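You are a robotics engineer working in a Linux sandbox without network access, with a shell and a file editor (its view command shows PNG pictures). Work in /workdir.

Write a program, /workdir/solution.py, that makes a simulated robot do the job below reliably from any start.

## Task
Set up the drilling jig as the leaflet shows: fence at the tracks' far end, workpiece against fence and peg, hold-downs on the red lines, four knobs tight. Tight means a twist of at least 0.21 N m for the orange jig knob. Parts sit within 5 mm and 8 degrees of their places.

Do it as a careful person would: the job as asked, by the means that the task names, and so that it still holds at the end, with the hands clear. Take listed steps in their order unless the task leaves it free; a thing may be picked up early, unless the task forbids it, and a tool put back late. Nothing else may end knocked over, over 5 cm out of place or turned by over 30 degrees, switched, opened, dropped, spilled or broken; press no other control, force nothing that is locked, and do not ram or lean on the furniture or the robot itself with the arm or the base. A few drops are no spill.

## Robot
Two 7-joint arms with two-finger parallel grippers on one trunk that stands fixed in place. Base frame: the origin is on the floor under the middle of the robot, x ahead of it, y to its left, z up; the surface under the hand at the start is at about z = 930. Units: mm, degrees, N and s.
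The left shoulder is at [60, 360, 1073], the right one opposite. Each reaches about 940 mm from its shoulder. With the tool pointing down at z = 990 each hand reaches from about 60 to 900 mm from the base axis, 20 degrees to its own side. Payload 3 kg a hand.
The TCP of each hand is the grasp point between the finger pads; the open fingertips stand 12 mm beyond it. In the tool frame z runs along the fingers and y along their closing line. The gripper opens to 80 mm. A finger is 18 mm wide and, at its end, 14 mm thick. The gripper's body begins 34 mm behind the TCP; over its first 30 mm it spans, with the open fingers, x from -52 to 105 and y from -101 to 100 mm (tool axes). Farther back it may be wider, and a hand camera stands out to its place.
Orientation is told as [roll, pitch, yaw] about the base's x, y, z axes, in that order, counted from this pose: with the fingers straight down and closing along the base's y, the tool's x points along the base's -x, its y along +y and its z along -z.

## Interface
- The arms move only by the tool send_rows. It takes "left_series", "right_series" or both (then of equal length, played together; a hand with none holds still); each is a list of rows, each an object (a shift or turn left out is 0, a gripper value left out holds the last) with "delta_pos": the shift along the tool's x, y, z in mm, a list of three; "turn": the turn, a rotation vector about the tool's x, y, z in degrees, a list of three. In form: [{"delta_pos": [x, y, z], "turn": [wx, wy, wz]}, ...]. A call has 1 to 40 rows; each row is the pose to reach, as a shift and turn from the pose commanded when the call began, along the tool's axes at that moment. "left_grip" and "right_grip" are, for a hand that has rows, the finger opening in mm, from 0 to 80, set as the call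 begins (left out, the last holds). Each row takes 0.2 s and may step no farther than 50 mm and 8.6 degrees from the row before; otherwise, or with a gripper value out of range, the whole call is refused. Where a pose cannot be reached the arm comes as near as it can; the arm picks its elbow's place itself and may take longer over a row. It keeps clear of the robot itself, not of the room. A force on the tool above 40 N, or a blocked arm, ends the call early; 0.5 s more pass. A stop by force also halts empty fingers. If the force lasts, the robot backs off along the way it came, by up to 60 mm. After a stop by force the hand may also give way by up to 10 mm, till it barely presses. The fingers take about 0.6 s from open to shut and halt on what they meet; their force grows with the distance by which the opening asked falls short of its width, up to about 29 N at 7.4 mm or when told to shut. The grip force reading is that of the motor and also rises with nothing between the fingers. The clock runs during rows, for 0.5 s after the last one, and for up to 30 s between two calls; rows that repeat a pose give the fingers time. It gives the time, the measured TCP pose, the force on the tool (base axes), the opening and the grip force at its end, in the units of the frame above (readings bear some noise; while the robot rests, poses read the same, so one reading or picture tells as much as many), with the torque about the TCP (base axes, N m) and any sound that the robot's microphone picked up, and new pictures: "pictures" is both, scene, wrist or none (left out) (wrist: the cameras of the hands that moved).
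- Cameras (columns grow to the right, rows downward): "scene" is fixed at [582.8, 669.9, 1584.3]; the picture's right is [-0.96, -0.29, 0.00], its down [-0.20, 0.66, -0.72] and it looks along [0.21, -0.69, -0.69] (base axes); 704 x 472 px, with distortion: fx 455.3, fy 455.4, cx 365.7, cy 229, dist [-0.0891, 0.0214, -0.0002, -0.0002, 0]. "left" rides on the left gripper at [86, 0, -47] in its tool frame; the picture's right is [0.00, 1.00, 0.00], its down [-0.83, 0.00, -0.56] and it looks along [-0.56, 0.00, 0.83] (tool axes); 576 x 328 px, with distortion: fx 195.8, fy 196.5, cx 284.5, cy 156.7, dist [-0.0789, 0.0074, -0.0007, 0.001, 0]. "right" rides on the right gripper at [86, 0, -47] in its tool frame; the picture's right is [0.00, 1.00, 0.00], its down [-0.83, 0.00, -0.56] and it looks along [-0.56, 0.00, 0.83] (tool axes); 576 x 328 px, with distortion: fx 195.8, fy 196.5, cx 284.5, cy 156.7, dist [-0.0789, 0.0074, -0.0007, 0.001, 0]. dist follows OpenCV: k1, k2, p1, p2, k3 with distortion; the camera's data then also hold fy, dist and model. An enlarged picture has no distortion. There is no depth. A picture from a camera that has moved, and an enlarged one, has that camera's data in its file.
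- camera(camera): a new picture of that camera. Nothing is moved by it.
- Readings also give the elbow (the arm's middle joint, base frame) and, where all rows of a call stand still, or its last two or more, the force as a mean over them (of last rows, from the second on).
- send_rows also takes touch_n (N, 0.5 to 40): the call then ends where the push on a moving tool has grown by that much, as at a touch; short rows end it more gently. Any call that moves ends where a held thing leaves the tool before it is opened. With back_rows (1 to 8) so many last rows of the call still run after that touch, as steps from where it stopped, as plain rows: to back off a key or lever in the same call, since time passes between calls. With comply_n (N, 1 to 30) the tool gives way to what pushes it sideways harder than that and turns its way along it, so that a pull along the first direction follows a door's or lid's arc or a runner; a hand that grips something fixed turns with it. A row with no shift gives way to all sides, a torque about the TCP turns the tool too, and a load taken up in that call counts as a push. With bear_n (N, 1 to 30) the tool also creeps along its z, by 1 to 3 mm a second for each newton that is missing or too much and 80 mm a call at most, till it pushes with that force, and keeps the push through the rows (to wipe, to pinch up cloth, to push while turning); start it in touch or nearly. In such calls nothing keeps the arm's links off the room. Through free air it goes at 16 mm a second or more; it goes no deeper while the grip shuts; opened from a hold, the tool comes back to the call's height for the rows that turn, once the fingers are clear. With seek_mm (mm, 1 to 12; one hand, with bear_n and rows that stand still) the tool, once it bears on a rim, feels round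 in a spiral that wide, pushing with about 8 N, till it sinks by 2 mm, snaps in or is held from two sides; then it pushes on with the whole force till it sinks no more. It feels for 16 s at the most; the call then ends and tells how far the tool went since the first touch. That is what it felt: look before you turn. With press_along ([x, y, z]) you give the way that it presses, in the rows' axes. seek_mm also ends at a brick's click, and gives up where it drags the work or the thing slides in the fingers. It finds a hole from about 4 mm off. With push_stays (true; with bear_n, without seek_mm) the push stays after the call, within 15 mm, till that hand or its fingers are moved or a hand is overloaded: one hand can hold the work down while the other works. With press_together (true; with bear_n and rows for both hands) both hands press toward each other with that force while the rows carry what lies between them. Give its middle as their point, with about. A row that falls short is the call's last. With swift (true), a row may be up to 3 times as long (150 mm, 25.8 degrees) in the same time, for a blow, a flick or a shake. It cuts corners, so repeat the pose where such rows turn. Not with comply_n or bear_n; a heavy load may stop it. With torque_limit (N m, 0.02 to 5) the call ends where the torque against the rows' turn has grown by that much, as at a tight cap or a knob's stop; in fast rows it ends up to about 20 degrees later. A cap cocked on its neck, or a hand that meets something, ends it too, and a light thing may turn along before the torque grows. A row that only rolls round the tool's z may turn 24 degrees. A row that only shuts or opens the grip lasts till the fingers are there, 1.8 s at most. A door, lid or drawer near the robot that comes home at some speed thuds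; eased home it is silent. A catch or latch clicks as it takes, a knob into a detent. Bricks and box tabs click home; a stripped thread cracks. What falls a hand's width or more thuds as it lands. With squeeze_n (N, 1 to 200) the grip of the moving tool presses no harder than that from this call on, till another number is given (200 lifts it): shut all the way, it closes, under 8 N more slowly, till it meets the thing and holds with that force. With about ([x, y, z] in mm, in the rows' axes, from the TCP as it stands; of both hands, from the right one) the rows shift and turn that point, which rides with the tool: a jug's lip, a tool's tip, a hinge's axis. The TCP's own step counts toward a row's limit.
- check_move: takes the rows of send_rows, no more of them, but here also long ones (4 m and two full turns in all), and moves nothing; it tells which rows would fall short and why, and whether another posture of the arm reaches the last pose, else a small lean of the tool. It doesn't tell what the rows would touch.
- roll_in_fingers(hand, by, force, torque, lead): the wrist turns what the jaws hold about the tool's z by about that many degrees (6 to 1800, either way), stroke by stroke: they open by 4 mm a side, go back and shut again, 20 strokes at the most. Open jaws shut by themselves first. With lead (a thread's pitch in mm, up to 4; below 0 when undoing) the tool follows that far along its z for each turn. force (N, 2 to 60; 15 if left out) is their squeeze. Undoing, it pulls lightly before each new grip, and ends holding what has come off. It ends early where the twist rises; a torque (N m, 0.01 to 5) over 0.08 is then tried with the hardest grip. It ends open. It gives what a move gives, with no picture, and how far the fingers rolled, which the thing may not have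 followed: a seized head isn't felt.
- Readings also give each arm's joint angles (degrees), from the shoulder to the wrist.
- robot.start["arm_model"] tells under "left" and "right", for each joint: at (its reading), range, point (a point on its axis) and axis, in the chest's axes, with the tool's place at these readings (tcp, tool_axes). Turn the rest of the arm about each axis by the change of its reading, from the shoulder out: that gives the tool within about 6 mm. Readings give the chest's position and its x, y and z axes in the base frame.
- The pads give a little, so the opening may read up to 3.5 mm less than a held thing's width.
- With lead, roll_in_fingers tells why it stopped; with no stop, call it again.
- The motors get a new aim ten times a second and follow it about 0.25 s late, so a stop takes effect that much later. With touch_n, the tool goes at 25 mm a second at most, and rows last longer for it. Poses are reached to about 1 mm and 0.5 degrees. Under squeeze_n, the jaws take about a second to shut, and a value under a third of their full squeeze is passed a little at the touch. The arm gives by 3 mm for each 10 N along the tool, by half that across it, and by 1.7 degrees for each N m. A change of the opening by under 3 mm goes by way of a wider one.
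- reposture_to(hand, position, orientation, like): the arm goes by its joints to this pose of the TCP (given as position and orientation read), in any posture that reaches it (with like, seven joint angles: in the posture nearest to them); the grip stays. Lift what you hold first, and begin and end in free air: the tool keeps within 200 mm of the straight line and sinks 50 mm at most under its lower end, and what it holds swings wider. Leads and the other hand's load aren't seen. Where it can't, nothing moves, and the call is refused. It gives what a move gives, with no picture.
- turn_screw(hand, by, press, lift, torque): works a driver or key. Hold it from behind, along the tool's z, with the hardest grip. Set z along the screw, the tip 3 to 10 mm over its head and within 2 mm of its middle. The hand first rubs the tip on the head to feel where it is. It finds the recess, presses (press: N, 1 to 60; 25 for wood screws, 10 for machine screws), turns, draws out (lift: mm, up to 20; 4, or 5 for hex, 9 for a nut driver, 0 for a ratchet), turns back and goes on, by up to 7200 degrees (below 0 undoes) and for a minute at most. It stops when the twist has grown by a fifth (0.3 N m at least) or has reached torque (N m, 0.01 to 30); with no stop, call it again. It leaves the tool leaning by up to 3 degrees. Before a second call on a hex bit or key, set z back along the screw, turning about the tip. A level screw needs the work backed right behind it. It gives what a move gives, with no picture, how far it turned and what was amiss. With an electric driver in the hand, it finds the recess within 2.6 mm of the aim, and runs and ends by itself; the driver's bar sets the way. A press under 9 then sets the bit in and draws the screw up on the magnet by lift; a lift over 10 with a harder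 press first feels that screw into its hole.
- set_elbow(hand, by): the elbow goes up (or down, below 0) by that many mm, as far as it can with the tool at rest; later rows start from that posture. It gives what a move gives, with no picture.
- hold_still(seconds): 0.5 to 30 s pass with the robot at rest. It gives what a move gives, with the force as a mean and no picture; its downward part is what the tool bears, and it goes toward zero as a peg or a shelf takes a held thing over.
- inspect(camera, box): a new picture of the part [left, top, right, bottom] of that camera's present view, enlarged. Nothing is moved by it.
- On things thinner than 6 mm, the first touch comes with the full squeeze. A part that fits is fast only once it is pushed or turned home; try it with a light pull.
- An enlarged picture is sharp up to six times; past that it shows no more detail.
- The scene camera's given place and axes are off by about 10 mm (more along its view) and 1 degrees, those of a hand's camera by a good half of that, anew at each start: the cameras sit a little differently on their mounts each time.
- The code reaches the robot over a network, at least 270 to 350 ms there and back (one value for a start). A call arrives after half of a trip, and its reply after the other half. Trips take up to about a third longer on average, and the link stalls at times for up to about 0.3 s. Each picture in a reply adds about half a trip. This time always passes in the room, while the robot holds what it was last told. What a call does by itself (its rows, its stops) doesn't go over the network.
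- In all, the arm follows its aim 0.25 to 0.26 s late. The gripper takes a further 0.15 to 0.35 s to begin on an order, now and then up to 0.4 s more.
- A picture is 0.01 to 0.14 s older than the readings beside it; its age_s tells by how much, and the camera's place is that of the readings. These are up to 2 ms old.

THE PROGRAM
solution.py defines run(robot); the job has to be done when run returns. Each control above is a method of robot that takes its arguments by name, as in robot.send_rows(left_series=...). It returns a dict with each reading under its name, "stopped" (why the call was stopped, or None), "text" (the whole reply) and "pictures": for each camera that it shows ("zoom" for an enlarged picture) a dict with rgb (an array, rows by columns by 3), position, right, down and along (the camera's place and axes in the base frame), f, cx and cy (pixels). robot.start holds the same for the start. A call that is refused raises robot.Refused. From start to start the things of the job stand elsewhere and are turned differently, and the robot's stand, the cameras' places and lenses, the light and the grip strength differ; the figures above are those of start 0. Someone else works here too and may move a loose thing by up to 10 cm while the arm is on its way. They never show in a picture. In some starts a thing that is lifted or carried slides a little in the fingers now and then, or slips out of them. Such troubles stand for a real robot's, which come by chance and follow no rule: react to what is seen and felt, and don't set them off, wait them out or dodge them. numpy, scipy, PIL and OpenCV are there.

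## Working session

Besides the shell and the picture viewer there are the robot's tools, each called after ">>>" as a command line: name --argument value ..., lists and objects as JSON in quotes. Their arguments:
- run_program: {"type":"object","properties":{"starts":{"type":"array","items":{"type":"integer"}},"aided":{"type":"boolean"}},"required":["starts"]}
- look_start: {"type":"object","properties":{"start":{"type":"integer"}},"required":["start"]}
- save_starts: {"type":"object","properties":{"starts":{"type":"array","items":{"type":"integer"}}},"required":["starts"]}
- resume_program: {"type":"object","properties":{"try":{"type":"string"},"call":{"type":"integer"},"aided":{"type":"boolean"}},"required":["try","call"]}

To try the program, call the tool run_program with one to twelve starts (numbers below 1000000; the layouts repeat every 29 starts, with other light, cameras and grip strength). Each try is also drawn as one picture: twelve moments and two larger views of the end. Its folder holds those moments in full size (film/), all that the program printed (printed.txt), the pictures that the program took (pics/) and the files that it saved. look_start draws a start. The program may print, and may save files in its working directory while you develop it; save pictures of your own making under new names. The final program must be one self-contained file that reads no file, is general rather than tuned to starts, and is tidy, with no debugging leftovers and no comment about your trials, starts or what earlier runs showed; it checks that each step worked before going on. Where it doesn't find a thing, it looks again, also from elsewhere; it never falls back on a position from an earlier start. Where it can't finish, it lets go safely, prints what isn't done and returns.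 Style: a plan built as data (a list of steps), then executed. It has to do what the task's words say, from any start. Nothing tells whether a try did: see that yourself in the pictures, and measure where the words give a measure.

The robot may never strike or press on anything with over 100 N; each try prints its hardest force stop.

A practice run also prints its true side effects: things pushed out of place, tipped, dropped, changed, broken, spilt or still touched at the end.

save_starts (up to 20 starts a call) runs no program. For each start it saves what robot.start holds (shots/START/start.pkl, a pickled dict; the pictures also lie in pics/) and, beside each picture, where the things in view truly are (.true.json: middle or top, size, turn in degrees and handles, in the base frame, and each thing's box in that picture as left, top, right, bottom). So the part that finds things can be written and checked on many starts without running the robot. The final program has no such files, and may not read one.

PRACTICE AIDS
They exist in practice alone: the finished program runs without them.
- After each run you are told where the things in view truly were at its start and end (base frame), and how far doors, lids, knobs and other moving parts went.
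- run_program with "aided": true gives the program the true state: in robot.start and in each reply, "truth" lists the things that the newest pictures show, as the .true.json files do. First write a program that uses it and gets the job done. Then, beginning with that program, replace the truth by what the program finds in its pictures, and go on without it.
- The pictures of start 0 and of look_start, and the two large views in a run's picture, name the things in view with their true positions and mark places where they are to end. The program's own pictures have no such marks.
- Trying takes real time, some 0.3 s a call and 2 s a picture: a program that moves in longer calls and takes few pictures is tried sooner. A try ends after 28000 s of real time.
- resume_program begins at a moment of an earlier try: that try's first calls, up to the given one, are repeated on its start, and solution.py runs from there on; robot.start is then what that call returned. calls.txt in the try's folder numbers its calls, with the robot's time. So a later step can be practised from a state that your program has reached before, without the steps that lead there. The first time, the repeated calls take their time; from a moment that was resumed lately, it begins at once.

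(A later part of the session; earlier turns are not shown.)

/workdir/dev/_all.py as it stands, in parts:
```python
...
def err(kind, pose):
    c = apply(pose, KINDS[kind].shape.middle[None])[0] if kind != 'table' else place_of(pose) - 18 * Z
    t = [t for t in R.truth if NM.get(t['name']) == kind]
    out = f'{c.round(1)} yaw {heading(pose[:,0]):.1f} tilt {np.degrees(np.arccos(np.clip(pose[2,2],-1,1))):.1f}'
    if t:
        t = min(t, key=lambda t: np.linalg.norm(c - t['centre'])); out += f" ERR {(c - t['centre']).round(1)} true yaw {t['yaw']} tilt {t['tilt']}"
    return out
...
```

>>> run_program --starts '[198,140,3,5,8,10,13,15,17,20,22,27]' --aided true

```text
start 198: the program crashed; ended at 3257 s after 1646 calls; force stops 0; side effects: none; picture: runs/031_start198/film.png
truly, at the start (base frame, mm): stop peg middle [780.0, 355.0, 964.0], turned -164.0 degrees; walnut jig fence middle [715.0, 197.0, 958.0], turned 0.0 degrees; cherry workpiece middle [655.0, -219.0, 952.0], turned 0.0 degrees; hold-down arm middle [604.0, -355.0, 949.0], turned 1.0 degrees; hold-down arm middle [777.0, -291.0, 949.0], turned 142.0 degrees; track bolt middle [679.0, 296.0, 967.0], turned -29.0 degrees; track bolt middle [534.0, 189.0, 955.0], turned -99.0 degrees; track bolt middle [686.0, 359.0, 967.0], turned -34.0 degrees; track bolt middle [852.0, 323.0, 967.0], turned 168.0 degrees; orange jig knob middle [615.0, -295.0, 953.0], turned -180.0 degrees; orange jig knob middle [634.0, -409.0, 941.0], turned 73.0 degrees; orange jig knob middle [686.0, -318.0, 953.0], turned 146.0 degrees; orange jig knob middle [766.0, -408.0, 941.0], turned 136.0 degrees; drill table middle [710.0, -10.0, 960.0], turned -90.0 degrees; jig parts board middle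 [740.0, -10.0, 946.0], turned -90.0 degrees
truly, at the end (base frame, mm): stop peg middle [758.0, 64.0, 980.0], turned 173.0 degrees; walnut jig fence middle [795.0, -9.0, 994.0], turned -90.0 degrees; cherry workpiece middle [742.0, -9.0, 988.0], turned 90.0 degrees; hold-down arm middle [730.0, -100.0, 994.0], turned -90.0 degrees; hold-down arm middle [729.0, 81.0, 994.0], turned 90.0 degrees; track bolt middle [793.0, 90.0, 992.0], turned -92.0 degrees; track bolt middle [795.0, -110.0, 992.0], turned -92.0 degrees; track bolt middle [729.0, -109.0, 992.0], turned 90.0 degrees; track bolt middle [729.0, 90.0, 992.0], turned -93.0 degrees; orange jig knob middle [729.0, -109.0, 1027.0], turned 165.0 degrees; orange jig knob middle [793.0, 90.0, 1027.0], turned 75.0 degrees; orange jig knob middle [795.0, -110.0, 1027.0], turned 31.0 degrees; orange jig knob middle [729.0, 90.0, 1027.0], turned 31.0 degrees; spare bar lamp middle [527.0, 717.0, 941.0], turned -172.0 degrees
Traceback (most recent call last):
  File "solution.py", line 2305, in run
    raise SystemError(f'test build {done[-1:]}')
SystemError: test build [(17, 1642)]

start 140: the program crashed; ended at 3500 s after 1761 calls; force stops 0; side effects: none; picture: runs/031_start140/film.png
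truly, at the start (base frame, mm): stop peg middle [780.0, 355.0, 964.0], turned -164.0 degrees; walnut jig fence middle [715.0, 197.0, 958.0], turned 0.0 degrees; cherry workpiece middle [655.0, -219.0, 952.0], turned 0.0 degrees; hold-down arm middle [604.0, -355.0, 949.0], turned 1.0 degrees; hold-down arm middle [777.0, -291.0, 949.0], turned 142.0 degrees; track bolt middle [679.0, 296.0, 967.0], turned -29.0 degrees; track bolt middle [534.0, 189.0, 955.0], turned -99.0 degrees; track bolt middle [686.0, 359.0, 967.0], turned -34.0 degrees; track bolt middle [852.0, 323.0, 967.0], turned 168.0 degrees; orange jig knob middle [615.0, -295.0, 953.0], turned -180.0 degrees; orange jig knob middle [634.0, -409.0, 941.0], turned 73.0 degrees; orange jig knob middle [686.0, -318.0, 953.0], turned 146.0 degrees; orange jig knob middle [766.0, -408.0, 941.0], turned 136.0 degrees; drill table middle [710.0, -10.0, 960.0], turned -90.0 degrees
truly, at the end (base frame, mm): stop peg middle [758.0, 64.0, 980.0], turned -153.0 degrees; walnut jig fence middle [797.0, -11.0, 994.0], turned 90.0 degrees; cherry workpiece middle [743.0, -9.0, 988.0], turned 90.0 degrees; hold-down arm middle [729.0, -101.0, 994.0], turned -90.0 degrees; hold-down arm middle [731.0, 82.0, 994.0], turned 91.0 degrees; track bolt middle [730.0, 90.0, 992.0], turned -92.0 degrees; track bolt middle [795.0, -110.0, 992.0], turned -90.0 degrees; track bolt middle [795.0, 90.0, 992.0], turned -92.0 degrees; track bolt middle [730.0, -110.0, 992.0], turned 88.0 degrees; orange jig knob middle [795.0, -110.0, 1027.0], turned 167.0 degrees; orange jig knob middle [795.0, 90.0, 1027.0], turned 76.0 degrees; orange jig knob middle [730.0, 90.0, 1027.0], turned 61.0 degrees; orange jig knob middle [730.0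, -110.0, 1027.0], turned -15.0 degrees; spare bar lamp middle [527.0, 717.0, 941.0], turned -172.0 degrees
Traceback (most recent call last):
  File "solution.py", line 2305, in run
    raise SystemError(f'test build {done[-1:]}')
SystemError: test build [(17, 1756)]

start 3: the program crashed; ended at 2177 s after 1177 calls; force stops 0; side effects: none; picture: runs/031_start3/film.png
truly, at the start (base frame, mm): stop peg middle [810.0, 436.0, 964.0], turned 169.0 degrees; walnut jig fence middle [715.0, 297.0, 958.0], turned 0.0 degrees; cherry workpiece middle [655.0, -119.0, 952.0], turned 0.0 degrees; hold-down arm middle [610.0, -332.0, 937.0], turned -124.0 degrees; hold-down arm middle [835.0, -267.0, 949.0], turned 142.0 degrees; track bolt middle [672.0, 346.0, 967.0], turned 78.0 degrees; track bolt middle [779.0, 493.0, 955.0], turned -111.0 degrees; track bolt middle [730.0, 512.0, 955.0], turned -46.0 degrees; track bolt middle [579.0, 398.0, 967.0], turned -51.0 degrees; orange jig knob middle [534.0, -200.0, 945.0], turned -70.0 degrees; orange jig knob middle [537.0, -311.0, 941.0], turned 17.0 degrees; orange jig knob middle [690.0, -195.0, 953.0], turned -180.0 degrees; orange jig knob middle [703.0, -332.0, 941.0], turned -57.0 degrees; drill table middle [710.0, 90.0, 960.0], turned -90.0 degrees; jig parts board middle [740.0, 90.0, 946.0], turned -90.0 degrees; long cardboard box middle [740.0, -630.0, 1030.0], turned -178.0 degrees
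truly, at the end (base frame, mm): stop peg middle [759.0, 164.0, 980.0], turned 15.0 degrees; walnut jig fence middle [797.0, 90.0, 994.0], turned -90.0 degrees; cherry workpiece middle [743.0, 91.0, 988.0], turned 90.0 degrees; hold-down arm middle [730.0, -2.0, 994.0], turned -90.0 degrees; hold-down arm middle [731.0, 182.0, 994.0], turned 90.0 degrees; track bolt middle [731.0, -10.0, 992.0], turned 87.0 degrees; track bolt middle [796.0, 190.0, 992.0], turned -90.0 degrees; track bolt middle [795.0, -10.0, 992.0], turned -91.0 degrees; track bolt middle [731.0, 190.0, 992.0], turned -92.0 degrees; orange jig knob middle [731.0, 190.0, 1027.0], turned 31.0 degrees; orange jig knob middle [731.0, -10.0, 1027.0], turned -1.0 degrees; orange jig knob middle [796.0, 190.0, 1027.0], turned 107.0 degrees; orange jig knob middle [795.0, -10.0, 1027.0], turned -163.0 degrees; end chest top drawer middle [514.0, -530.0, 785.0], slid to 0.0 (shut 0.0, open 420.0); long cardboard box middle [740.0, -630.0, 1030.0], turned -178.0 degrees
truly, parts that move: end chest top drawer slides from 0 (shut) to 420 (open) mm: 0 at the start, 0 to 0 on the way, 0 at the end; end chest second drawer slides from 0 (shut) to 420 (open) mm: 0 at the start, 0 to 0 on the way, 0 at the end
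Traceback (most recent call last):
  File "solution.py", line 2305, in run
    raise SystemError(f'test build {done[-1:]}')
SystemError: test build [(17, 1172)]

start 5: the program crashed; ended at 2917 s after 1526 calls; force stops 0; side effects: none; picture: runs/031_start5/film.png
truly, at the start (base frame, mm): stop peg middle [808.0, 250.0, 964.0], turned 147.0 degrees; walnut jig fence middle [765.0, 197.0, 958.0], turned 0.0 degrees; cherry workpiece middle [705.0, -219.0, 952.0], turned 0.0 degrees; hold-down arm middle [775.0, -437.0, 937.0], turned -64.0 degrees; hold-down arm middle [593.0, -206.0, 943.0], turned 117.0 degrees; track bolt middle [732.0, 409.0, 955.0], turned 170.0 degrees; track bolt middle [598.0, 121.0, 955.0], turned -17.0 degrees; track bolt middle [579.0, 226.0, 955.0], turned 10.0 degrees; track bolt middle [572.0, 298.0, 955.0], turned 10.0 degrees; orange jig knob middle [649.0, -298.0, 953.0], turned -6.0 degrees; orange jig knob middle [563.0, -294.0, 941.0], turned 154.0 degrees; orange jig knob middle [713.0, -281.0, 953.0], turned -174.0 degrees; orange jig knob middle [790.0, -336.0, 953.0], turned -123.0 degrees; drill table middle [760.0, -10.0, 960.0], turned -90.0 degrees; jig parts board middle [790.0, -10.0, 946.0], turned -90.0 degrees
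truly, at the end (base frame, mm): stop peg middle [806.0, 64.0, 980.0], turned -135.0 degrees; walnut jig fence middle [845.0, -9.0, 994.0], turned 90.0 degrees; cherry workpiece middle [791.0, -9.0, 988.0], turned 90.0 degrees; hold-down arm middle [777.0, -100.0, 994.0], turned -90.0 degrees; hold-down arm middle [776.0, 81.0, 994.0], turned 91.0 degrees; track bolt middle [843.0, -109.0, 992.0], turned 90.0 degrees; track bolt middle [843.0, 90.0, 992.0], turned -90.0 degrees; track bolt middle [775.0, 90.0, 992.0], turned -92.0 degrees; track bolt middle [776.0, -110.0, 992.0], turned -92.0 degrees; orange jig knob middle [844.0, 90.0, 1027.0], turned 60.0 degrees; orange jig knob middle [776.0, -110.0, 1027.0], turned 105.0 degrees; orange jig knob middle [775.0, 90.0, 1027.0], turned -15.0 degrees; orange jig knob middle [843.0, -109.0, 1027.0], turned 120.0 degrees; spare bar lamp middle [577.0, 717.0, 941.0], turned -172.0 degrees; end chest top drawer middle [564.0, -630.0, 785.0], slid to 0.0 (shut 0.0, open 420.0)
truly, parts that move: end chest top drawer slides from 0 (shut) to 420 (open) mm: 0 at the start, 0 to 0 on the way, 0 at the end
Traceback (most recent call last):
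  File "solution.py", line 2305, in run
    raise SystemError(f'test build {done[-1:]}')
SystemError: test build [(17, 1522)]

start 8: the program crashed; ended at 2388 s after 1182 calls; force stops 0; side effects: none; picture: runs/031_start8/film.png
truly, at the start (base frame, mm): stop peg middle [793.0, 434.0, 952.0], turned 167.0 degrees; walnut jig fence middle [725.0, 271.0, 958.0], turned 1.0 degrees; cherry workpiece middle [655.0, -169.0, 952.0], turned 0.0 degrees; hold-down arm middle [765.0, -184.0, 955.0], turned 109.0 degrees; hold-down arm middle [850.0, -201.0, 958.0], turned -90.0 degrees; track bolt middle [715.0, 395.0, 967.0], turned 85.0 degrees; track bolt middle [792.0, 376.0, 967.0], turned -76.0 degrees; track bolt middle [861.0, 78.0, 967.0], turned -108.0 degrees; track bolt middle [672.0, 433.0, 955.0], turned 22.0 degrees; orange jig knob middle [509.0, -250.0, 941.0], turned 175.0 degrees; orange jig knob middle [623.0, -353.0, 941.0], turned 82.0 degrees; orange jig knob middle [667.0, -235.0, 953.0], turned -44.0 degrees; orange jig knob middle [736.0, -376.0, 941.0], turned 36.0 degrees; drill table middle [710.0, 40.0, 960.0], turned -90.0 degrees; jig parts board middle [740.0, 40.0, 946.0], turned -90.0 degrees
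truly, at the end (base frame, mm): stop peg middle [758.0, 114.0, 980.0], turned -162.0 degrees; walnut jig fence middle [797.0, 40.0, 994.0], turned 90.0 degrees; cherry workpiece middle [744.0, 41.0, 988.0], turned 90.0 degrees; hold-down arm middle [729.0, -51.0, 994.0], turned -90.0 degrees; hold-down arm middle [731.0, 131.0, 994.0], turned 90.0 degrees; track bolt middle [795.0, -60.0, 992.0], turned 90.0 degrees; track bolt middle [795.0, 140.0, 992.0], turned -91.0 degrees; track bolt middle [730.0, 140.0, 992.0], turned 88.0 degrees; track bolt middle [728.0, -60.0, 992.0], turned -90.0 degrees; orange jig knob middle [730.0, 140.0, 1027.0], turned 166.0 degrees; orange jig knob middle [728.0, -60.0, 1027.0], turned -31.0 degrees; orange jig knob middle [795.0, -60.0, 1027.0], turned -162.0 degrees; orange jig knob middle [795.0, 140.0, 1027.0], turned 46.0 degrees; end chest top drawer middle [514.0, -580.0, 785.0], slid to 0.0 (shut 0.0, open 420.0); spare bar lamp middle [527.0, 767.0, 941.0], turned -172.0 degrees; long cardboard box middle [740.0, -680.0, 1030.0], turned -178.0 degrees
truly, parts that move: end chest top drawer slides from 0 (shut) to 420 (open) mm: 0 at the start, 0 to 0 on the way, 0 at the end; end chest second drawer slides from 0 (shut) to 420 (open) mm: 0 at the start, 0 to 0 on the way, 0 at the end
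Traceback (most recent call last):
  File "solution.py", line 2305, in run
    raise SystemError(f'test build {done[-1:]}')
SystemError: test build [(17, 1178)]

start 10: the program crashed; ended at 3123 s after 1549 calls; force stops 0; side effects: none; picture: runs/031_start10/film.png
truly, at the start (base frame, mm): stop peg middle [877.0, 309.0, 964.0], turned -27.0 degrees; walnut jig fence middle [715.0, 247.0, 958.0], turned 0.0 degrees; cherry workpiece middle [655.0, -169.0, 952.0], turned 0.0 degrees; hold-down arm middle [821.0, -343.0, 950.0], turned -144.0 degrees; hold-down arm middle [780.0, -260.0, 949.0], turned 21.0 degrees; track bolt middle [513.0, 52.0, 937.0], turned -6.0 degrees; track bolt middle [778.0, 382.0, 967.0], turned 22.0 degrees; track bolt middle [562.0, 377.0, 967.0], turned 124.0 degrees; track bolt middle [613.0, 460.0, 955.0], turned -53.0 degrees; orange jig knob middle [615.0, -245.0, 953.0], turned -180.0 degrees; orange jig knob middle [546.0, -271.0, 945.0], turned 79.0 degrees; orange jig knob middle [668.0, -234.0, 953.0], turned 9.0 degrees; orange jig knob middle [664.0, -395.0, 941.0], turned -91.0 degrees; drill table middle [710.0, 40.0, 960.0], turned -90.0 degrees; jig parts board middle [740.0, 40.0, 946.0], turned -90.0 degrees; long cardboard box middle [740.0, -680.0, 1030.0], turned -178.0 degrees
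truly, at the end (base frame, mm): stop peg middle [758.0, 114.0, 980.0], turned -75.0 degrees; walnut jig fence middle [796.0, 39.0, 994.0], turned -90.0 degrees; cherry workpiece middle [743.0, 41.0, 988.0], turned -90.0 degrees; hold-down arm middle [730.0, -51.0, 994.0], turned -90.0 degrees; hold-down arm middle [730.0, 132.0, 994.0], turned 90.0 degrees; track bolt middle [794.0, 140.0, 992.0], turned -92.0 degrees; track bolt middle [795.0, -60.0, 992.0], turned -91.0 degrees; track bolt middle [730.0, -60.0, 992.0], turned 88.0 degrees; track bolt middle [731.0, 140.0, 992.0], turned -92.0 degrees; orange jig knob middle [730.0, -60.0, 1027.0], turned 180.0 degrees; orange jig knob middle [731.0, 140.0, 1027.0], turned -150.0 degrees; orange jig knob middle [794.0, 140.0, 1027.0], turned -15.0 degrees; orange jig knob middle [795.0, -60.0, 1027.0], turned 136.0 degrees; spare bar lamp middle [527.0, 767.0, 941.0], turned -172.0 degrees; long cardboard box middle [740.0, -680.0, 1030.0], turned -178.0 degrees
Traceback (most recent call last):
  File "solution.py", line 2305, in run
    raise SystemError(f'test build {done[-1:]}')
SystemError: test build [(17, 1544)]

start 13: the program crashed; ended at 4502 s after 2246 calls; force stops 0; side effects: none; picture: runs/031_start13/film.png
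truly, at the start (base frame, mm): stop peg middle [887.0, 373.0, 964.0], turned 103.0 degrees; walnut jig fence middle [757.0, 230.0, 958.0], turned 1.0 degrees; cherry workpiece middle [655.0, -169.0, 952.0], turned 0.0 degrees; hold-down arm middle [810.0, -151.0, 958.0], turned 156.0 degrees; hold-down arm middle [831.0, -313.0, 949.0], turned -163.0 degrees; track bolt middle [744.0, 292.0, 967.0], turned 100.0 degrees; track bolt middle [844.0, 395.0, 967.0], turned -37.0 degrees; track bolt middle [874.0, 300.0, 967.0], turned -66.0 degrees; track bolt middle [529.0, 416.0, 955.0], turned -135.0 degrees; orange jig knob middle [588.0, -245.0, 953.0], turned -117.0 degrees; orange jig knob middle [620.0, -403.0, 941.0], turned -149.0 degrees; orange jig knob middle [680.0, -285.0, 953.0], turned 128.0 degrees; orange jig knob middle [739.0, -385.0, 941.0], turned 147.0 degrees; drill table middle [710.0, 40.0, 960.0], turned -90.0 degrees; jig parts board middle [740.0, 40.0, 946.0], turned -90.0 degrees
truly, at the end (base frame, mm): stop peg middle [758.0, 114.0, 980.0], turned -82.0 degrees; walnut jig fence middle [796.0, 40.0, 994.0], turned 91.0 degrees; cherry workpiece middle [655.0, -169.0, 952.0], turned 0.0 degrees; hold-down arm middle [771.0, -246.0, 949.0], turned -120.0 degrees; hold-down arm middle [831.0, -313.0, 949.0], turned -163.0 degrees; track bolt middle [527.0, 62.0, 938.0], turned 139.0 degrees; track bolt middle [798.0, 4.0, 1035.0], turned 31.0 degrees; track bolt middle [796.0, -60.0, 992.0], turned -91.0 degrees; track bolt middle [795.0, 140.0, 992.0], turned -91.0 degrees; orange jig knob middle [588.0, -245.0, 953.0], turned -117.0 degrees; orange jig knob middle [620.0, -403.0, 941.0], turned -149.0 degrees; orange jig knob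 middle [795.0, 140.0, 1027.0], turned 106.0 degrees; orange jig knob middle [796.0, -60.0, 1027.0], turned 15.0 degrees; drill table middle [710.0, 40.0, 960.0], turned -90.0 degrees; jig parts board middle [740.0, 40.0, 946.0], turned -90.0 degrees; leaflet middle [1049.0, 32.0, 1063.0], turned -90.0 degrees
truly, parts that move: end chest top drawer slides from 0 (shut) to 420 (open) mm: 0 at the start, 0 to 0 on the way, 0 at the end; end chest second drawer slides from 0 (shut) to 420 (open) mm: 0 at the start, 0 to 0 on the way, 0 at the end
Traceback (most recent call last):
  File "solution.py", line 2305, in run
    raise SystemError(f'test build {done[-1:]}')
SystemError: test build [(10, 1002)]

start 15: the program crashed; ended at 4502 s after 2308 calls; force stops 0; side effects: none; picture: runs/031_start15/film.png
truly, at the start (base frame, mm): stop peg middle [725.0, 445.0, 938.0], turned 10.0 degrees; walnut jig fence middle [715.0, 247.0, 958.0], turned 0.0 degrees; cherry workpiece middle [655.0, -169.0, 952.0], turned 0.0 degrees; hold-down arm middle [867.0, -213.0, 949.0], turned -134.0 degrees; hold-down arm middle [780.0, -362.0, 942.0], turned -174.0 degrees; track bolt middle [576.0, 375.0, 967.0], turned -4.0 degrees; track bolt middle [530.0, 46.0, 955.0], turned 161.0 degrees; track bolt middle [533.0, 294.0, 955.0], turned 94.0 degrees; track bolt middle [663.0, 325.0, 967.0], turned -156.0 degrees; orange jig knob middle [538.0, -210.0, 941.0], turned -104.0 degrees; orange jig knob middle [529.0, -326.0, 941.0], turned 11.0 degrees; orange jig knob middle [715.0, -258.0, 953.0], turned 88.0 degrees; orange jig knob middle [685.0, -368.0, 941.0], turned 77.0 degrees; drill table middle [710.0, 40.0, 960.0], turned -90.0 degrees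; jig parts board middle [740.0, 40.0, 946.0], turned -90.0 degrees
truly, at the end (base frame, mm): stop peg middle [758.0, 113.0, 980.0], turned 18.0 degrees; walnut jig fence middle [795.0, 39.0, 994.0], turned -90.0 degrees; cherry workpiece middle [655.0, -169.0, 952.0], turned 0.0 degrees; hold-down arm middle [867.0, -213.0, 949.0], turned -134.0 degrees; hold-down arm middle [780.0, -362.0, 942.0], turned -174.0 degrees; track bolt middle [794.0, -60.0, 992.0], turned -89.0 degrees; track bolt middle [795.0, 140.0, 992.0], turned 88.0 degrees; track bolt middle [582.0, 134.0, 966.0], turned 81.0 degrees; track bolt middle [538.0, -17.0, 937.0], turned -64.0 degrees; orange jig knob middle [795.0, 140.0, 1027.0], turned -75.0 degrees; orange jig knob middle [529.0, -326.0, 941.0], turned 11.0 degrees; orange jig knob middle [778.0, -142.0, 956.0], turned 56.0 degrees; orange jig knob middle [794.0, -60.0, 1027.0], turned -45.0 degrees; drill table middle [710.0, 40.0, 960.0], turned -90.0 degrees; jig parts board middle [740.0, 40.0, 946.0], turned -90.0 degrees; spare bar lamp middle [527.0, 767.0, 941.0], turned -172.0 degrees
truly, parts that move: end chest top drawer slides from 0 (shut) to 420 (open) mm: 0 at the start, 0 to 0 on the way, 0 at the end; end chest second drawer slides from 0 (shut) to 420 (open) mm: 0 at the start, 0 to 0 on the way, 0 at the end
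Traceback (most recent call last):
  File "solution.py", line 2305, in run
    raise SystemError(f'test build {done[-1:]}')
SystemError: test build [(10, 1232)]

start 17: the program crashed; ended at 3130 s after 1578 calls; force stops 0; side effects: none; picture: runs/031_start17/film.png
truly, at the start (base frame, mm): stop peg middle [854.0, 363.0, 964.0], turned 178.0 degrees; walnut jig fence middle [715.0, 247.0, 958.0], turned 0.0 degrees; cherry workpiece middle [655.0, -169.0, 952.0], turned 0.0 degrees; hold-down arm middle [811.0, -335.0, 943.0], turned -124.0 degrees; hold-down arm middle [820.0, -226.0, 949.0], turned 95.0 degrees; track bolt middle [780.0, 412.0, 967.0], turned 14.0 degrees; track bolt middle [737.0, 334.0, 967.0], turned -164.0 degrees; track bolt middle [702.0, 468.0, 955.0], turned -47.0 degrees; track bolt middle [544.0, 340.0, 955.0], turned 151.0 degrees; orange jig knob middle [534.0, -261.0, 941.0], turned -12.0 degrees; orange jig knob middle [600.0, -365.0, 941.0], turned 81.0 degrees; orange jig knob middle [644.0, -257.0, 953.0], turned 102.0 degrees; orange jig knob middle [742.0, -284.0, 953.0], turned -170.0 degrees; drill table middle [710.0, 40.0, 960.0], turned -90.0 degrees; jig parts board middle [740.0, 40.0, 946.0], turned -90.0 degrees
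truly, at the end (base frame, mm): stop peg middle [758.0, 114.0, 980.0], turned 15.0 degrees; walnut jig fence middle [797.0, 40.0, 994.0], turned 90.0 degrees; cherry workpiece middle [743.0, 41.0, 988.0], turned 90.0 degrees; hold-down arm middle [729.0, 131.0, 994.0], turned 90.0 degrees; hold-down arm middle [729.0, -50.0, 994.0], turned -90.0 degrees; track bolt middle [796.0, 139.0, 992.0], turned -91.0 degrees; track bolt middle [795.0, -61.0, 992.0], turned -90.0 degrees; track bolt middle [728.0, 140.0, 992.0], turned -92.0 degrees; track bolt middle [728.0, -60.0, 992.0], turned -91.0 degrees; orange jig knob middle [728.0, -60.0, 1027.0], turned 60.0 degrees; orange jig knob middle [796.0, 139.0, 1027.0], turned -13.0 degrees; orange jig knob middle [728.0, 140.0, 1027.0], turned 46.0 degrees; orange jig knob middle [795.0, -61.0, 1027.0], turned 75.0 degrees; spare bar lamp middle [528.0, 767.0, 941.0], turned -172.0 degrees; long cardboard box middle [740.0, -680.0, 1030.0], turned -178.0 degrees
Traceback (most recent call last):
  File "solution.py", line 2305, in run
    raise SystemError(f'test build {done[-1:]}')
SystemError: test build [(17, 1573)]

start 20: the program crashed; ended at 4502 s after 2188 calls; force stops 0; side effects: jig knob1 is still touched; picture: runs/031_start20/film.png
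truly, at the start (base frame, mm): stop peg middle [887.0, 213.0, 964.0], turned 114.0 degrees; walnut jig fence middle [715.0, 147.0, 958.0], turned 0.0 degrees; cherry workpiece middle [655.0, -269.0, 952.0], turned 0.0 degrees; hold-down arm middle [787.0, -348.0, 949.0], turned -1.0 degrees; hold-down arm middle [637.0, -481.0, 937.0], turned -88.0 degrees; track bolt middle [534.0, -36.0, 955.0], turned 50.0 degrees; track bolt middle [734.0, 366.0, 955.0], turned -146.0 degrees; track bolt middle [884.0, 45.0, 967.0], turned -4.0 degrees; track bolt middle [651.0, 199.0, 967.0], turned -104.0 degrees; orange jig knob middle [519.0, -328.0, 941.0], turned 105.0 degrees; orange jig knob middle [524.0, -439.0, 941.0], turned -85.0 degrees; orange jig knob middle [710.0, -350.0, 953.0], turned 97.0 degrees; orange jig knob middle [613.0, -405.0, 953.0], turned 45.0 degrees; drill table middle [710.0, -60.0, 960.0], turned -90.0 degrees; jig parts board middle [740.0, -60.0, 946.0], turned -90.0 degrees
truly, at the end (base frame, mm): stop peg middle [759.0, 14.0, 980.0], turned 75.0 degrees; walnut jig fence middle [796.0, -60.0, 994.0], turned -90.0 degrees; cherry workpiece middle [742.0, -59.0, 988.0], turned 88.0 degrees; hold-down arm middle [729.0, -153.0, 994.0], turned -91.0 degrees; hold-down arm middle [730.0, 31.0, 994.0], turned 90.0 degrees; track bolt middle [796.0, 39.0, 992.0], turned 90.0 degrees; track bolt middle [729.0, 40.0, 992.0], turned -89.0 degrees; track bolt middle [795.0, -160.0, 992.0], turned 88.0 degrees; track bolt middle [729.0, -161.0, 992.0], turned -90.0 degrees; orange jig knob middle [796.0, 39.0, 1027.0], turned 15.0 degrees; orange jig knob middle [709.0, -158.0, 1030.0], turned -105.0 degrees; orange jig knob middle [766.0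, -227.0, 953.0], turned 134.0 degrees; orange jig knob middle [795.0, -160.0, 1027.0], turned -15.0 degrees; drill table middle [710.0, -60.0, 960.0], turned -90.0 degrees; jig parts board middle [740.0, -60.0, 946.0], turned -90.0 degrees; spare bar lamp middle [528.0, 667.0, 941.0], turned -172.0 degrees
Traceback (most recent call last):
  File "solution.py", line 2305, in run
    raise SystemError(f'test build {done[-1:]}')
SystemError: test build [(15, 1559)]

start 22: the program crashed; ended at 3191 s after 1516 calls; force stops 0; side effects: none; picture: runs/031_start22/film.png
truly, at the start (base frame, mm): stop peg middle [945.0, 415.0, 964.0], turned 5.0 degrees; walnut jig fence middle [765.0, 297.0, 958.0], turned 0.0 degrees; cherry workpiece middle [705.0, -119.0, 952.0], turned 0.0 degrees; hold-down arm middle [618.0, -282.0, 944.0], turned 106.0 degrees; hold-down arm middle [916.0, -266.0, 949.0], turned -152.0 degrees; track bolt middle [789.0, 502.0, 955.0], turned -175.0 degrees; track bolt middle [800.0, 365.0, 967.0], turned -39.0 degrees; track bolt middle [583.0, 187.0, 955.0], turned -128.0 degrees; track bolt middle [734.0, 513.0, 955.0], turned -158.0 degrees; orange jig knob middle [665.0, -195.0, 953.0], turned 180.0 degrees; orange jig knob middle [687.0, -268.0, 953.0], turned 53.0 degrees; orange jig knob middle [825.0, -230.0, 953.0], turned 154.0 degrees; orange jig knob middle [715.0, -346.0, 941.0], turned 158.0 degrees; drill table middle [760.0, 90.0, 960.0], turned -90.0 degrees; jig parts board middle [790.0, 90.0, 946.0], turned -90.0 degrees
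truly, at the end (base frame, mm): stop peg middle [804.0, 162.0, 980.0], turned -74.0 degrees; walnut jig fence middle [845.0, 87.0, 994.0], turned -89.0 degrees; cherry workpiece middle [791.0, 89.0, 988.0], turned -89.0 degrees; hold-down arm middle [780.0, -4.0, 994.0], turned -89.0 degrees; hold-down arm middle [776.0, 179.0, 994.0], turned 91.0 degrees; track bolt middle [775.0, 188.0, 992.0], turned 89.0 degrees; track bolt middle [845.0, -12.0, 992.0], turned -89.0 degrees; track bolt middle [842.0, 188.0, 992.0], turned -89.0 degrees; track bolt middle [780.0, -12.0, 992.0], turned 89.0 degrees; orange jig knob middle [842.0, 188.0, 1027.0], turned 93.0 degrees; orange jig knob middle [775.0, 188.0, 1027.0], turned 46.0 degrees; orange jig knob middle [845.0, -12.0, 1027.0], turned 64.0 degrees; orange jig knob middle [780.0, -12.0, 1027.0], turned 16.0 degrees; end chest top drawer middle [564.0, -530.0, 785.0], slid to 0.0 (shut 0.0, open 420.0)
truly, parts that move: end chest top drawer slides from 0 (shut) to 420 (open) mm: 0 at the start, 0 to 0 on the way, 0 at the end; end chest second drawer slides from 0 (shut) to 420 (open) mm: 0 at the start, 0 to 0 on the way, 0 at the end
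Traceback (most recent call last):
  File "solution.py", line 2305, in run
    raise SystemError(f'test build {done[-1:]}')
SystemError: test build [(17, 1511)]

start 27: the program crashed; ended at 3955 s after 1950 calls; force stops 0; side effects: none; picture: runs/031_start27/film.png
truly, at the start (base frame, mm): stop peg middle [829.0, 386.0, 952.0], turned -65.0 degrees; walnut jig fence middle [765.0, 197.0, 958.0], turned 0.0 degrees; cherry workpiece middle [705.0, -219.0, 952.0], turned 0.0 degrees; hold-down arm middle [584.0, -377.0, 942.0], turned 93.0 degrees; hold-down arm middle [864.0, -341.0, 949.0], turned -21.0 degrees; track bolt middle [616.0, 297.0, 967.0], turned 41.0 degrees; track bolt middle [582.0, 119.0, 955.0], turned -144.0 degrees; track bolt middle [639.0, 407.0, 938.0], turned 0.0 degrees; track bolt middle [912.0, 45.0, 967.0], turned 39.0 degrees; orange jig knob middle [665.0, -295.0, 953.0], turned -180.0 degrees; orange jig knob middle [666.0, -416.0, 945.0], turned -11.0 degrees; orange jig knob middle [769.0, -292.0, 953.0], turned -81.0 degrees; orange jig knob middle [846.0, -408.0, 941.0], turned 90.0 degrees; drill table middle [760.0, -10.0, 960.0], turned -90.0 degrees
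truly, at the end (base frame, mm): stop peg middle [761.0, 66.0, 981.0], turned -38.0 degrees; walnut jig fence middle [742.0, 184.0, 995.0], turned -69.0 degrees; cherry workpiece middle [705.0, -219.0, 952.0], turned 0.0 degrees; hold-down arm middle [584.0, -377.0, 942.0], turned 93.0 degrees; hold-down arm middle [863.0, -341.0, 949.0], turned -21.0 degrees; track bolt middle [821.0, -101.0, 992.0], turned 97.0 degrees; track bolt middle [795.0, 97.0, 992.0], turned -83.0 degrees; track bolt middle [639.0, 407.0, 938.0], turned 0.0 degrees; track bolt middle [773.0, 441.0, 955.0], turned -119.0 degrees; orange jig knob middle [665.0, -295.0, 953.0], turned -180.0 degrees; orange jig knob middle [666.0, -416.0, 945.0], turned -11.0 degrees; orange jig knob middle [769.0, -292.0, 953.0], turned -81.0 degrees; orange jig knob middle [846.0, -408.0, 941.0], turned 90.0 degrees; drill table middle [723.0, -13.0, 960.0], turned -83.0 degrees; jig parts board middle [790.0, -10.0, 946.0], turned -90.0 degrees; end chest top drawer middle [564.0, -630.0, 785.0], slid to 0.0 (shut 0.0, open 420.0)
truly, parts that move: end chest top drawer slides from 0 (shut) to 420 (open) mm: 0 at the start, 0 to 0 on the way, 0 at the end
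Traceback (most recent call last):
  File "solution.py", line 2305, in run
    raise SystemError(f'test build {done[-1:]}')
SystemError: test build [(6, 869)]
```

```bash
cd /workdir; cp dev/final_029.py solution.py; grep -ac " DROP " runs/031_*/log.txt | tr '\n' ' '; echo; for s in 13 15 20 27; do echo "== $s"; grep -aE "STEP|TROUBLE|DROP|ROOM|ASIDE|PUSH|Error" runs/031_start$s/log.txt | grep -av "slipped out" | sed -E 's/=== STEP/S/; s/TROUBLE/!/; s/ [0-9]+s\]/]/; s/  +/ /g' | cut -c1-80 | tail -42 | tr '\n' ';' ; echo; done
```

```text
runs/031_start10/log.txt:7 runs/031_start13/log.txt:4 runs/031_start140/log.txt:8 runs/031_start15/log.txt:7 runs/031_start17/log.txt:8 runs/031_start198/log.txt:9 runs/031_start20/log.txt:7 runs/031_start22/log.txt:8 runs/031_start27/log.txt:4 runs/031_start3/log.txt:3 runs/031_start5/log.txt:7 runs/031_start8/log.txt:6 
== 13
[546] ! it is not in the track;[564] DROP bolt wall [ 35. 183. 37.];[687] ! it is not in the track;[715] PUSH bolt [ 1. 0. -0.] 175.0;[727] S 4 table within reach;[727] S 5 parts still behind the table;[727] S 6 fence;[741] PUSH fence [ 1. -0. 0.] 45.0;[748] ROOM True fence [ 93. 191. -20.] [ 0. -0. 1.];[782] ! the fingers met something on the way down;[911] S 7 right fence knob;[947] S 8 left fence knob;[1002] S 9 table back in its place;[1002] S 10 left clamp bolt;[1034] ! it is not in the track;[1037] ! there is no bolt that can be taken;[1165] ! it is not in the track;[1190] DROP bolt wall [-158. 14. 18.];[1334] ! it is not in the track;[1340] PUSH bolt [-0.71 0.71 0. ] 70.0;[1346] ROOM True bolt [-229. 65. -40.] [-0.98 0. -0.19];[1352] ! the bolt is no longer where it lay;[1488] ! it is not in the track;[1494] ! no hand gets at it;[1634] ! it is not in the track;[1640] PUSH bolt [-0.71 0.71 0. ] 70.0;[1648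] ROOM True bolt [-229. 65. -40.] [-0.98 -0. -0.19];[1656] ! the bolt is no longer where it lay;[1791] ! it is not in the track;[1797] PUSH bolt [-0.71 0.71 0. ] 70.0;[1804] ROOM True bolt [-230. 66. -40.] [-0.98 -0. -0.19];[1810] ! the bolt is no longer where it lay;[1957] ! it is not in the track;[1963] PUSH bolt [-0.71 0.71 0. ] 70.0;[1971] ROOM True bolt [-230. 68. -40.] [-0.98 0. -0.19];[1978] ! the bolt is no longer where it lay;[2113] ! it is not in the track;[2119] PUSH bolt [-0.74 0.67 0. ] 70.0;[2127] ROOM True bolt [-233. 67. -40.] [-0.98 -0.01 -0.19];[2132] ! the bolt is no longer where it lay; if s.clock > LIMIT: raise RuntimeError('dev time limit');RuntimeError: dev time limit;
== 15
[569] DROP bolt any [-124. -53. 33.];[614] ! it is not in the track;[740] PUSH bolt [ 1. -0. 0.] 175.1;[753] S 4 table within reach;[753] S 5 parts still behind the table;[753] ASIDE False bolt [538.42 -17.51 937.08];[753] S 6 fence;[776] DROP fence wall [ 14. 176. 37.];[881] PUSH fence [1. 0.06 0. ] 70.0;[890] ROOM True fence [ 75. 192. -19.] [ 0. -0.01 1. ];[940] S 7 right fence knob;[961] DROP knob any [ 51. -185. 56.];[973] ! it is not where it was put;[1090] S 8 left fence knob;[1107] DROP knob any [-112. -99. 25.];[1232] S 9 table back in its place;[1232] S 10 left clamp bolt;[1248] DROP bolt any [-148. 130. 38.];[1256] PUSH bolt [ 1. -0. 0.] 158.4;[1277] PUSH bolt [ 1. -0. 0.] 114.1;[1296] PUSH bolt [ 1. -0. 0.] 113.7;[1317] PUSH bolt [ 1. -0. 0.] 113.8;[1337] PUSH bolt [ 1. -0. 0.] 113.7;[1344] ! the bolt does not slide to its place;[1451] PUSH bolt [ 1. -0. 0.] 115.1;[1471] PUSH bolt [ 1. -0. 0.] 113.9;[1491] PUSH bolt [ 1. -0. 0.] 113.8;[1514] PUSH bolt [ 1. -0. 0.] 114.0;[1533] PUSH bolt [ 1. -0. 0.] 114.4;[1539] ! the bolt does not slide to its place;[1654] PUSH bolt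 [ 1. -0. -0.] 113.8;[1676] PUSH bolt [ 1. -0. -0.] 114.1;[1716] ! it is not in the track;[1836] PUSH bolt [ 1. -0. -0.] 116.4;[1878] ! it is not in the track;[2017] PUSH bolt [ 1. -0. 0.] 115.3;[2038] PUSH bolt [ 1. -0. -0.] 114.1;[2078] ! it is not in the track;[2183] ! the bolt is no longer where it lay;[2286] ! the bolt is no longer where it lay; if s.clock > LIMIT: raise RuntimeError('dev time limit');RuntimeError: dev time limit;
== 20
[608] PUSH fence [0.99 0.12 0. ] 70.0;[615] ROOM True fence [ 81. 200. -20.] [-0. 0. 1.];[673] S 7 right fence knob;[690] DROP knob wall [ 54. -167. 54.];[802] S 8 left fence knob;[819] DROP knob any [-137. -290. 8.];[932] S 9 table back in its place;[932] S 10 left clamp bolt;[963] PUSH bolt [ 1. 0. -0.] 108.7;[974] S 11 right clamp bolt;[1002] PUSH bolt [ 1. -0. -0.] 109.9;[1014] S 12 workpiece;[1031] DROP work any [ -4. -19. 56.];[1065] PUSH work [ 1. 0. -0.] 33.9;[1078] PUSH work [-0. 1. -0.] 3.4;[1092] S 13 left hold-down;[1126] S 14 right hold-down;[1142] DROP hold any [ 27. -120. 51.];[1154] ! it is not where it was put;[1181] ! the hold is no longer where it lay;[1283] PUSH hold [-0.71 -0.7 0. ] 180.0;[1293] ROOM True hold [ -89. -220. 23.] [0.3 0.96 0.01];[1299] ! the hold is no longer where it lay;[1306] ROOM False hold [ 30. -110. 13.] [ 0.01 1. -0. ];[1306] ASIDE False knob [ 765.15 -227.1 953.05];[1306] ! there is no hold that can be taken;[1325] ROOM False hold [ 30. -109. 14.] [0.03 1. 0. ];[1325] ASIDE False knob [ 765.15 -227.1 953.05];[1325] ! there is no hold that can be taken;[1332] PUSH hold [-1. 0. 0.] 140.0;[1342] ROOM True hold [-110. -110. 12.] [0. 1. 0.];[1352] ! the hold is no longer where it lay;[1370] PUSH hold [-0. -1. 0.] 45.0;[1379] ROOM True hold [ 9. -146. 13.] [0. 1. 0.01];[1503] ! the hold does not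 go down into its place;[1559] S 15 right clamp knob;[1686] ! the knob does not take on the thread;[1814] ! the knob does not take on the thread;[1956] ! the knob does not take on the thread;[2075] ! the knob does not take on the thread; if s.clock > LIMIT: raise RuntimeError('dev time limit');RuntimeError: dev time limit;
== 27
[140] S 0 parts behind the table;[140] ASIDE False bolt [912.03 44.99 965.9 ];[140] S 1 stop peg;[161] DROP peg wall [ 57. 191. 30.];[251] PUSH peg [-1. -0. 0.] 180.0;[261] ROOM True peg [-192. 161. -28.] [-1. 0. 0.];[271] ! no hand gets at it;[370] PUSH peg [-0. 1. 0.] 100.0;[380] ROOM True peg [-182. 259. -40.] [-1. -0. -0.];[387] ! the peg is no longer where it lay;[517] S 2 left fence bolt;[536] DROP bolt any [-178. 130. 1.];[657] PUSH bolt [ 1. -0. 0.] 176.7;[669] S 3 right fence bolt;[686] DROP bolt any [-137. 38. 37.];[813] PUSH bolt [ 1. 0. -0.] 174.6;[825] S 4 table within reach;[849] S 5 parts still behind the table;[869] ASIDE True bolt [774.84 274.88 965.92];[869] S 6 fence;[894] DROP fence any [ 80. 114. 66.];[1024] ! there is no fence that can be taken;[1150] ! the fence is no longer where it lay;[1261] ! the fence is no longer where it lay;[1391] ! the fingers did not find the part;[1496] ! the fence is no longer where it lay;[1612] ROOM False fence [ 44. 193. 17.] [-0.98 -0.19 -0.06];[1632] ASIDE True bolt [773.59 440.69 954.29];[1638] ROOM False fence [ 44. 193. 17.] [-0.98 -0.19 -0.06];[1638] ! there is no fence that can be taken;[1737] ROOM False fence [ 43. 193. 17.] [-0.98 -0.19 -0.06];[1737] ! there is no fence that can be taken;[1849] ROOM False fence [ 44. 193. 17.] [-0.98 -0.19 -0.06];[1849] ! there is no fence that can be taken;[1950] ROOM False fence [ 44. 193. 17.] [-0.98 -0.19 -0.06];[1950] ! there is no fence that can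 be taken;[1950] ! fence failed 10 times;
```

```bash
cd /workdir; grep -aE "TROUBLE|DROP|ROOM|ASIDE|PICK|locate|measure|load|released|lower" runs/031_start13/log.txt | awk -F'[][ ]' '$2>=1002 && $2<=1500' | sed -E 's/ [0-9]+s\]/]/; s/  +/ /g; s/ true yaw / ty /' | grep -av "locate [a-z]* \[.*\] 0\.[0-2]" | cut -c1-175 | head -75
```

```text
[1002] measure True knob 1001 0.84 [ 795.3 140. 1027. ] yaw -13.9 tilt 0.0 ERR [ 0.3 -0. 0. ] ty 106.0 tilt 0 rel [ 84.85 100.27 37.97]
[1010] measure False bolt [] 0.00 [729.6 139.6 991.6] yaw 0.1 tilt 0.0 ERR [-65.4 -0.4 -0.4] ty -91.0 tilt 0 rel [ 20. 100. -10.5]
[1018] measure False bolt [] 0.00 [620.4 139.5 991.6] yaw -0.0 tilt 0.0 ERR [-174.6 -0.5 -0.4] ty -91.0 tilt 0 rel [-90. 100. -10.5]
[1026] measure False bolt [] 0.00 [680.3 140.1 991.6] yaw 0.1 tilt 0.0 ERR [-114.7 0.1 -0.4] ty -91.0 tilt 0 rel [-30. 100. -10.5]
[1034] measure False bolt [] 0.00 [740.1 139.9 991.6] yaw -0.1 tilt 0.0 ERR [-54.9 -0.1 -0.4] ty -91.0 tilt 0 rel [ 30. 100. -10.5]
[1034] TROUBLE it is not in the track
[1037] TROUBLE there is no bolt that can be taken
[1048] locate bolt [1048] 0.45 [424.7 68.4 933.5] yaw 11.1 tilt 100.4 ERR [-2.3 1.4 -3.5] ty -77.0 tilt 98
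[1140] measure False bolt [] 0.00 [729.9 139.5 991.6] yaw 0.0 tilt 0.0 ERR [-65.1 -0.5 -0.4] ty -91.0 tilt 0 rel [ 20. 100. -10.5]
[1148] measure False bolt [] 0.00 [620.1 139.7 991.6] yaw -0.1 tilt 0.0 ERR [-174.9 -0.3 -0.4] ty -91.0 tilt 0 rel [-90. 100. -10.5]
[1156] measure False bolt [] 0.00 [680.3 140. 991.6] yaw 0.1 tilt 0.0 ERR [-114.7 -0. -0.4] ty -91.0 tilt 0 rel [-30. 100. -10.5]
[1165] measure False bolt [] 0.00 [740.2 139.5 991.6] yaw -0.0 tilt 0.0 ERR [-54.8 -0.5 -0.4] ty -91.0 tilt 0 rel [ 30. 100. -10.5]
[1165] TROUBLE it is not in the track
[1172] locate bolt [1172] 0.73 [426.6 67.5 937.3] yaw 13.1 tilt 98.0 ERR [-0.4 0.5 0.3] ty -77.0 tilt 98
[1172] locate bolt [1172, 1048] 0.67 [426.6 67.6 937.3] yaw 12.9 tilt 98.0 ERR [-0.4 0.6 0.3] ty -77.0 tilt 98
[1172] relocate True bolt 0.73 [426.6 67.6 937.3] yaw 12.9 tilt 98.0 ERR [-0.4 0.6 0.3] ty -77.0 tilt 98
[1178] locate bolt [1178] 0.65 [427.2 67.2 937.3] yaw 14.1 tilt 98.0 ERR [0.2 0.2 0.3] ty -77.0 tilt 98
[1178] locate bolt [1178, 1172] 0.60 [427.1 67.4 937.3] yaw 14.2 tilt 98.0 ERR [0.1 0.4 0.3] ty -77.0 tilt 98
[1178] relocate True bolt 0.65 [427.1 67.4 937.3] yaw 14.2 tilt 98.0 ERR [0.1 0.4 0.3] ty -77.0 tilt 98
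[1179] PICK bolt right cost 61.0 lean 2>2 final False tcp [ 0. 9.24 26.45]
[1190] DROP bolt wall [-158. 14. 18.]
[1192] TROUBLE the bolt slipped out of the fingers
[1207] locate bolt [1207] 0.64 [529.9 55.7 938.5] yaw 47.3 tilt 101.0 ERR [ 0.9 -0.3 0.5] ty 138.0 tilt 101
[1310] measure False bolt [] 0.00 [730.1 140.1 991.6] yaw 0.1 tilt 0.0 ERR [-64.9 0.1 -0.4] ty -91.0 tilt 0 rel [ 20. 100. -10.5]
[1318] measure False bolt [] 0.00 [620.3 139.7 991.6] yaw -0.1 tilt 0.0 ERR [91.3 83.7 53.6] ty 138.0 tilt 101 rel [-90. 100. -10.5]
[1326] measure False bolt [] 0.00 [680.3 140.5 991.6] yaw 0.0 tilt 0.0 ERR [-114.7 0.5 -0.4] ty -91.0 tilt 0 rel [-30. 100. -10.5]
[1334] measure False bolt [] 0.00 [740.3 139.7 991.6] yaw -0.1 tilt 0.0 ERR [-54.7 -0.3 -0.4] ty -91.0 tilt 0 rel [ 30. 100. -10.5]
[1334] TROUBLE it is not in the track
[1340] locate bolt [1340] 0.74 [529.6 55.7 938.5] yaw 47.4 tilt 101.0 ERR [ 0.6 -0.3 0.5] ty 138.0 tilt 101
[1340] locate bolt [1340, 1207] 0.67 [529.7 55.7 938.5] yaw 47.3 tilt 101.0 ERR [ 0.7 -0.3 0.5] ty 138.0 tilt 101
[1340] relocate True bolt 0.74 [529.7 55.7 938.5] yaw 47.3 tilt 101.0 ERR [ 0.7 -0.3 0.5] ty 138.0 tilt 101
[1346] ROOM True bolt [-229. 65. -40.] [-0.98 0. -0.19]
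[1352] locate bolt [1352] 0.53 [529.2 56.8 938.5] yaw 45.0 tilt 101.0 ERR [0.2 0.8 0.5] ty 138.0 tilt 101
[1352] relocate False bolt 0.74 [481. 104.4 938.5] yaw 47.3 tilt 101.0 ERR [-48. 48.4 0.5] ty 138.0 tilt 101
[1352] TROUBLE the bolt is no longer where it lay
[1463] measure False bolt [] 0.00 [730.1 140.2 991.6] yaw 0.0 tilt 0.0 ERR [-64.9 0.2 -0.4] ty -91.0 tilt 0 rel [ 20. 100. -10.5]
[1471] measure False bolt [] 0.00 [620.2 139.9 991.6] yaw -0.0 tilt 0.0 ERR [91.2 83.9 53.6] ty 138.0 tilt 101 rel [-90. 100. -10.5]
[1480] measure False bolt [] 0.00 [679.6 140.4 991.6] yaw 0.0 tilt 0.0 ERR [-115.4 0.4 -0.4] ty -91.0 tilt 0 rel [-30. 100. -10.5]
[1488] measure False bolt [] 0.00 [740.7 139.9 991.6] yaw -0.1 tilt 0.0 ERR [-54.3 -0.1 -0.4] ty -91.0 tilt 0 rel [ 30. 100. -10.5]
[1488] TROUBLE it is not in the track
[1494] locate bolt [1494] 0.65 [529.6 56. 938.5] yaw 47.4 tilt 101.0 ERR [ 0.6 -0. 0.5] ty 138.0 tilt 101
[1494] locate bolt [1494, 1352] 0.62 [529.6 56. 938.5] yaw 47.4 tilt 101.0 ERR [0.6 0. 0.5] ty 138.0 tilt 101
[1494] relocate True bolt 0.65 [529.6 56. 938.5] yaw 47.4 tilt 101.0 ERR [0.6 0. 0.5] ty 138.0 tilt 101
[1494] TROUBLE no hand gets at it
```

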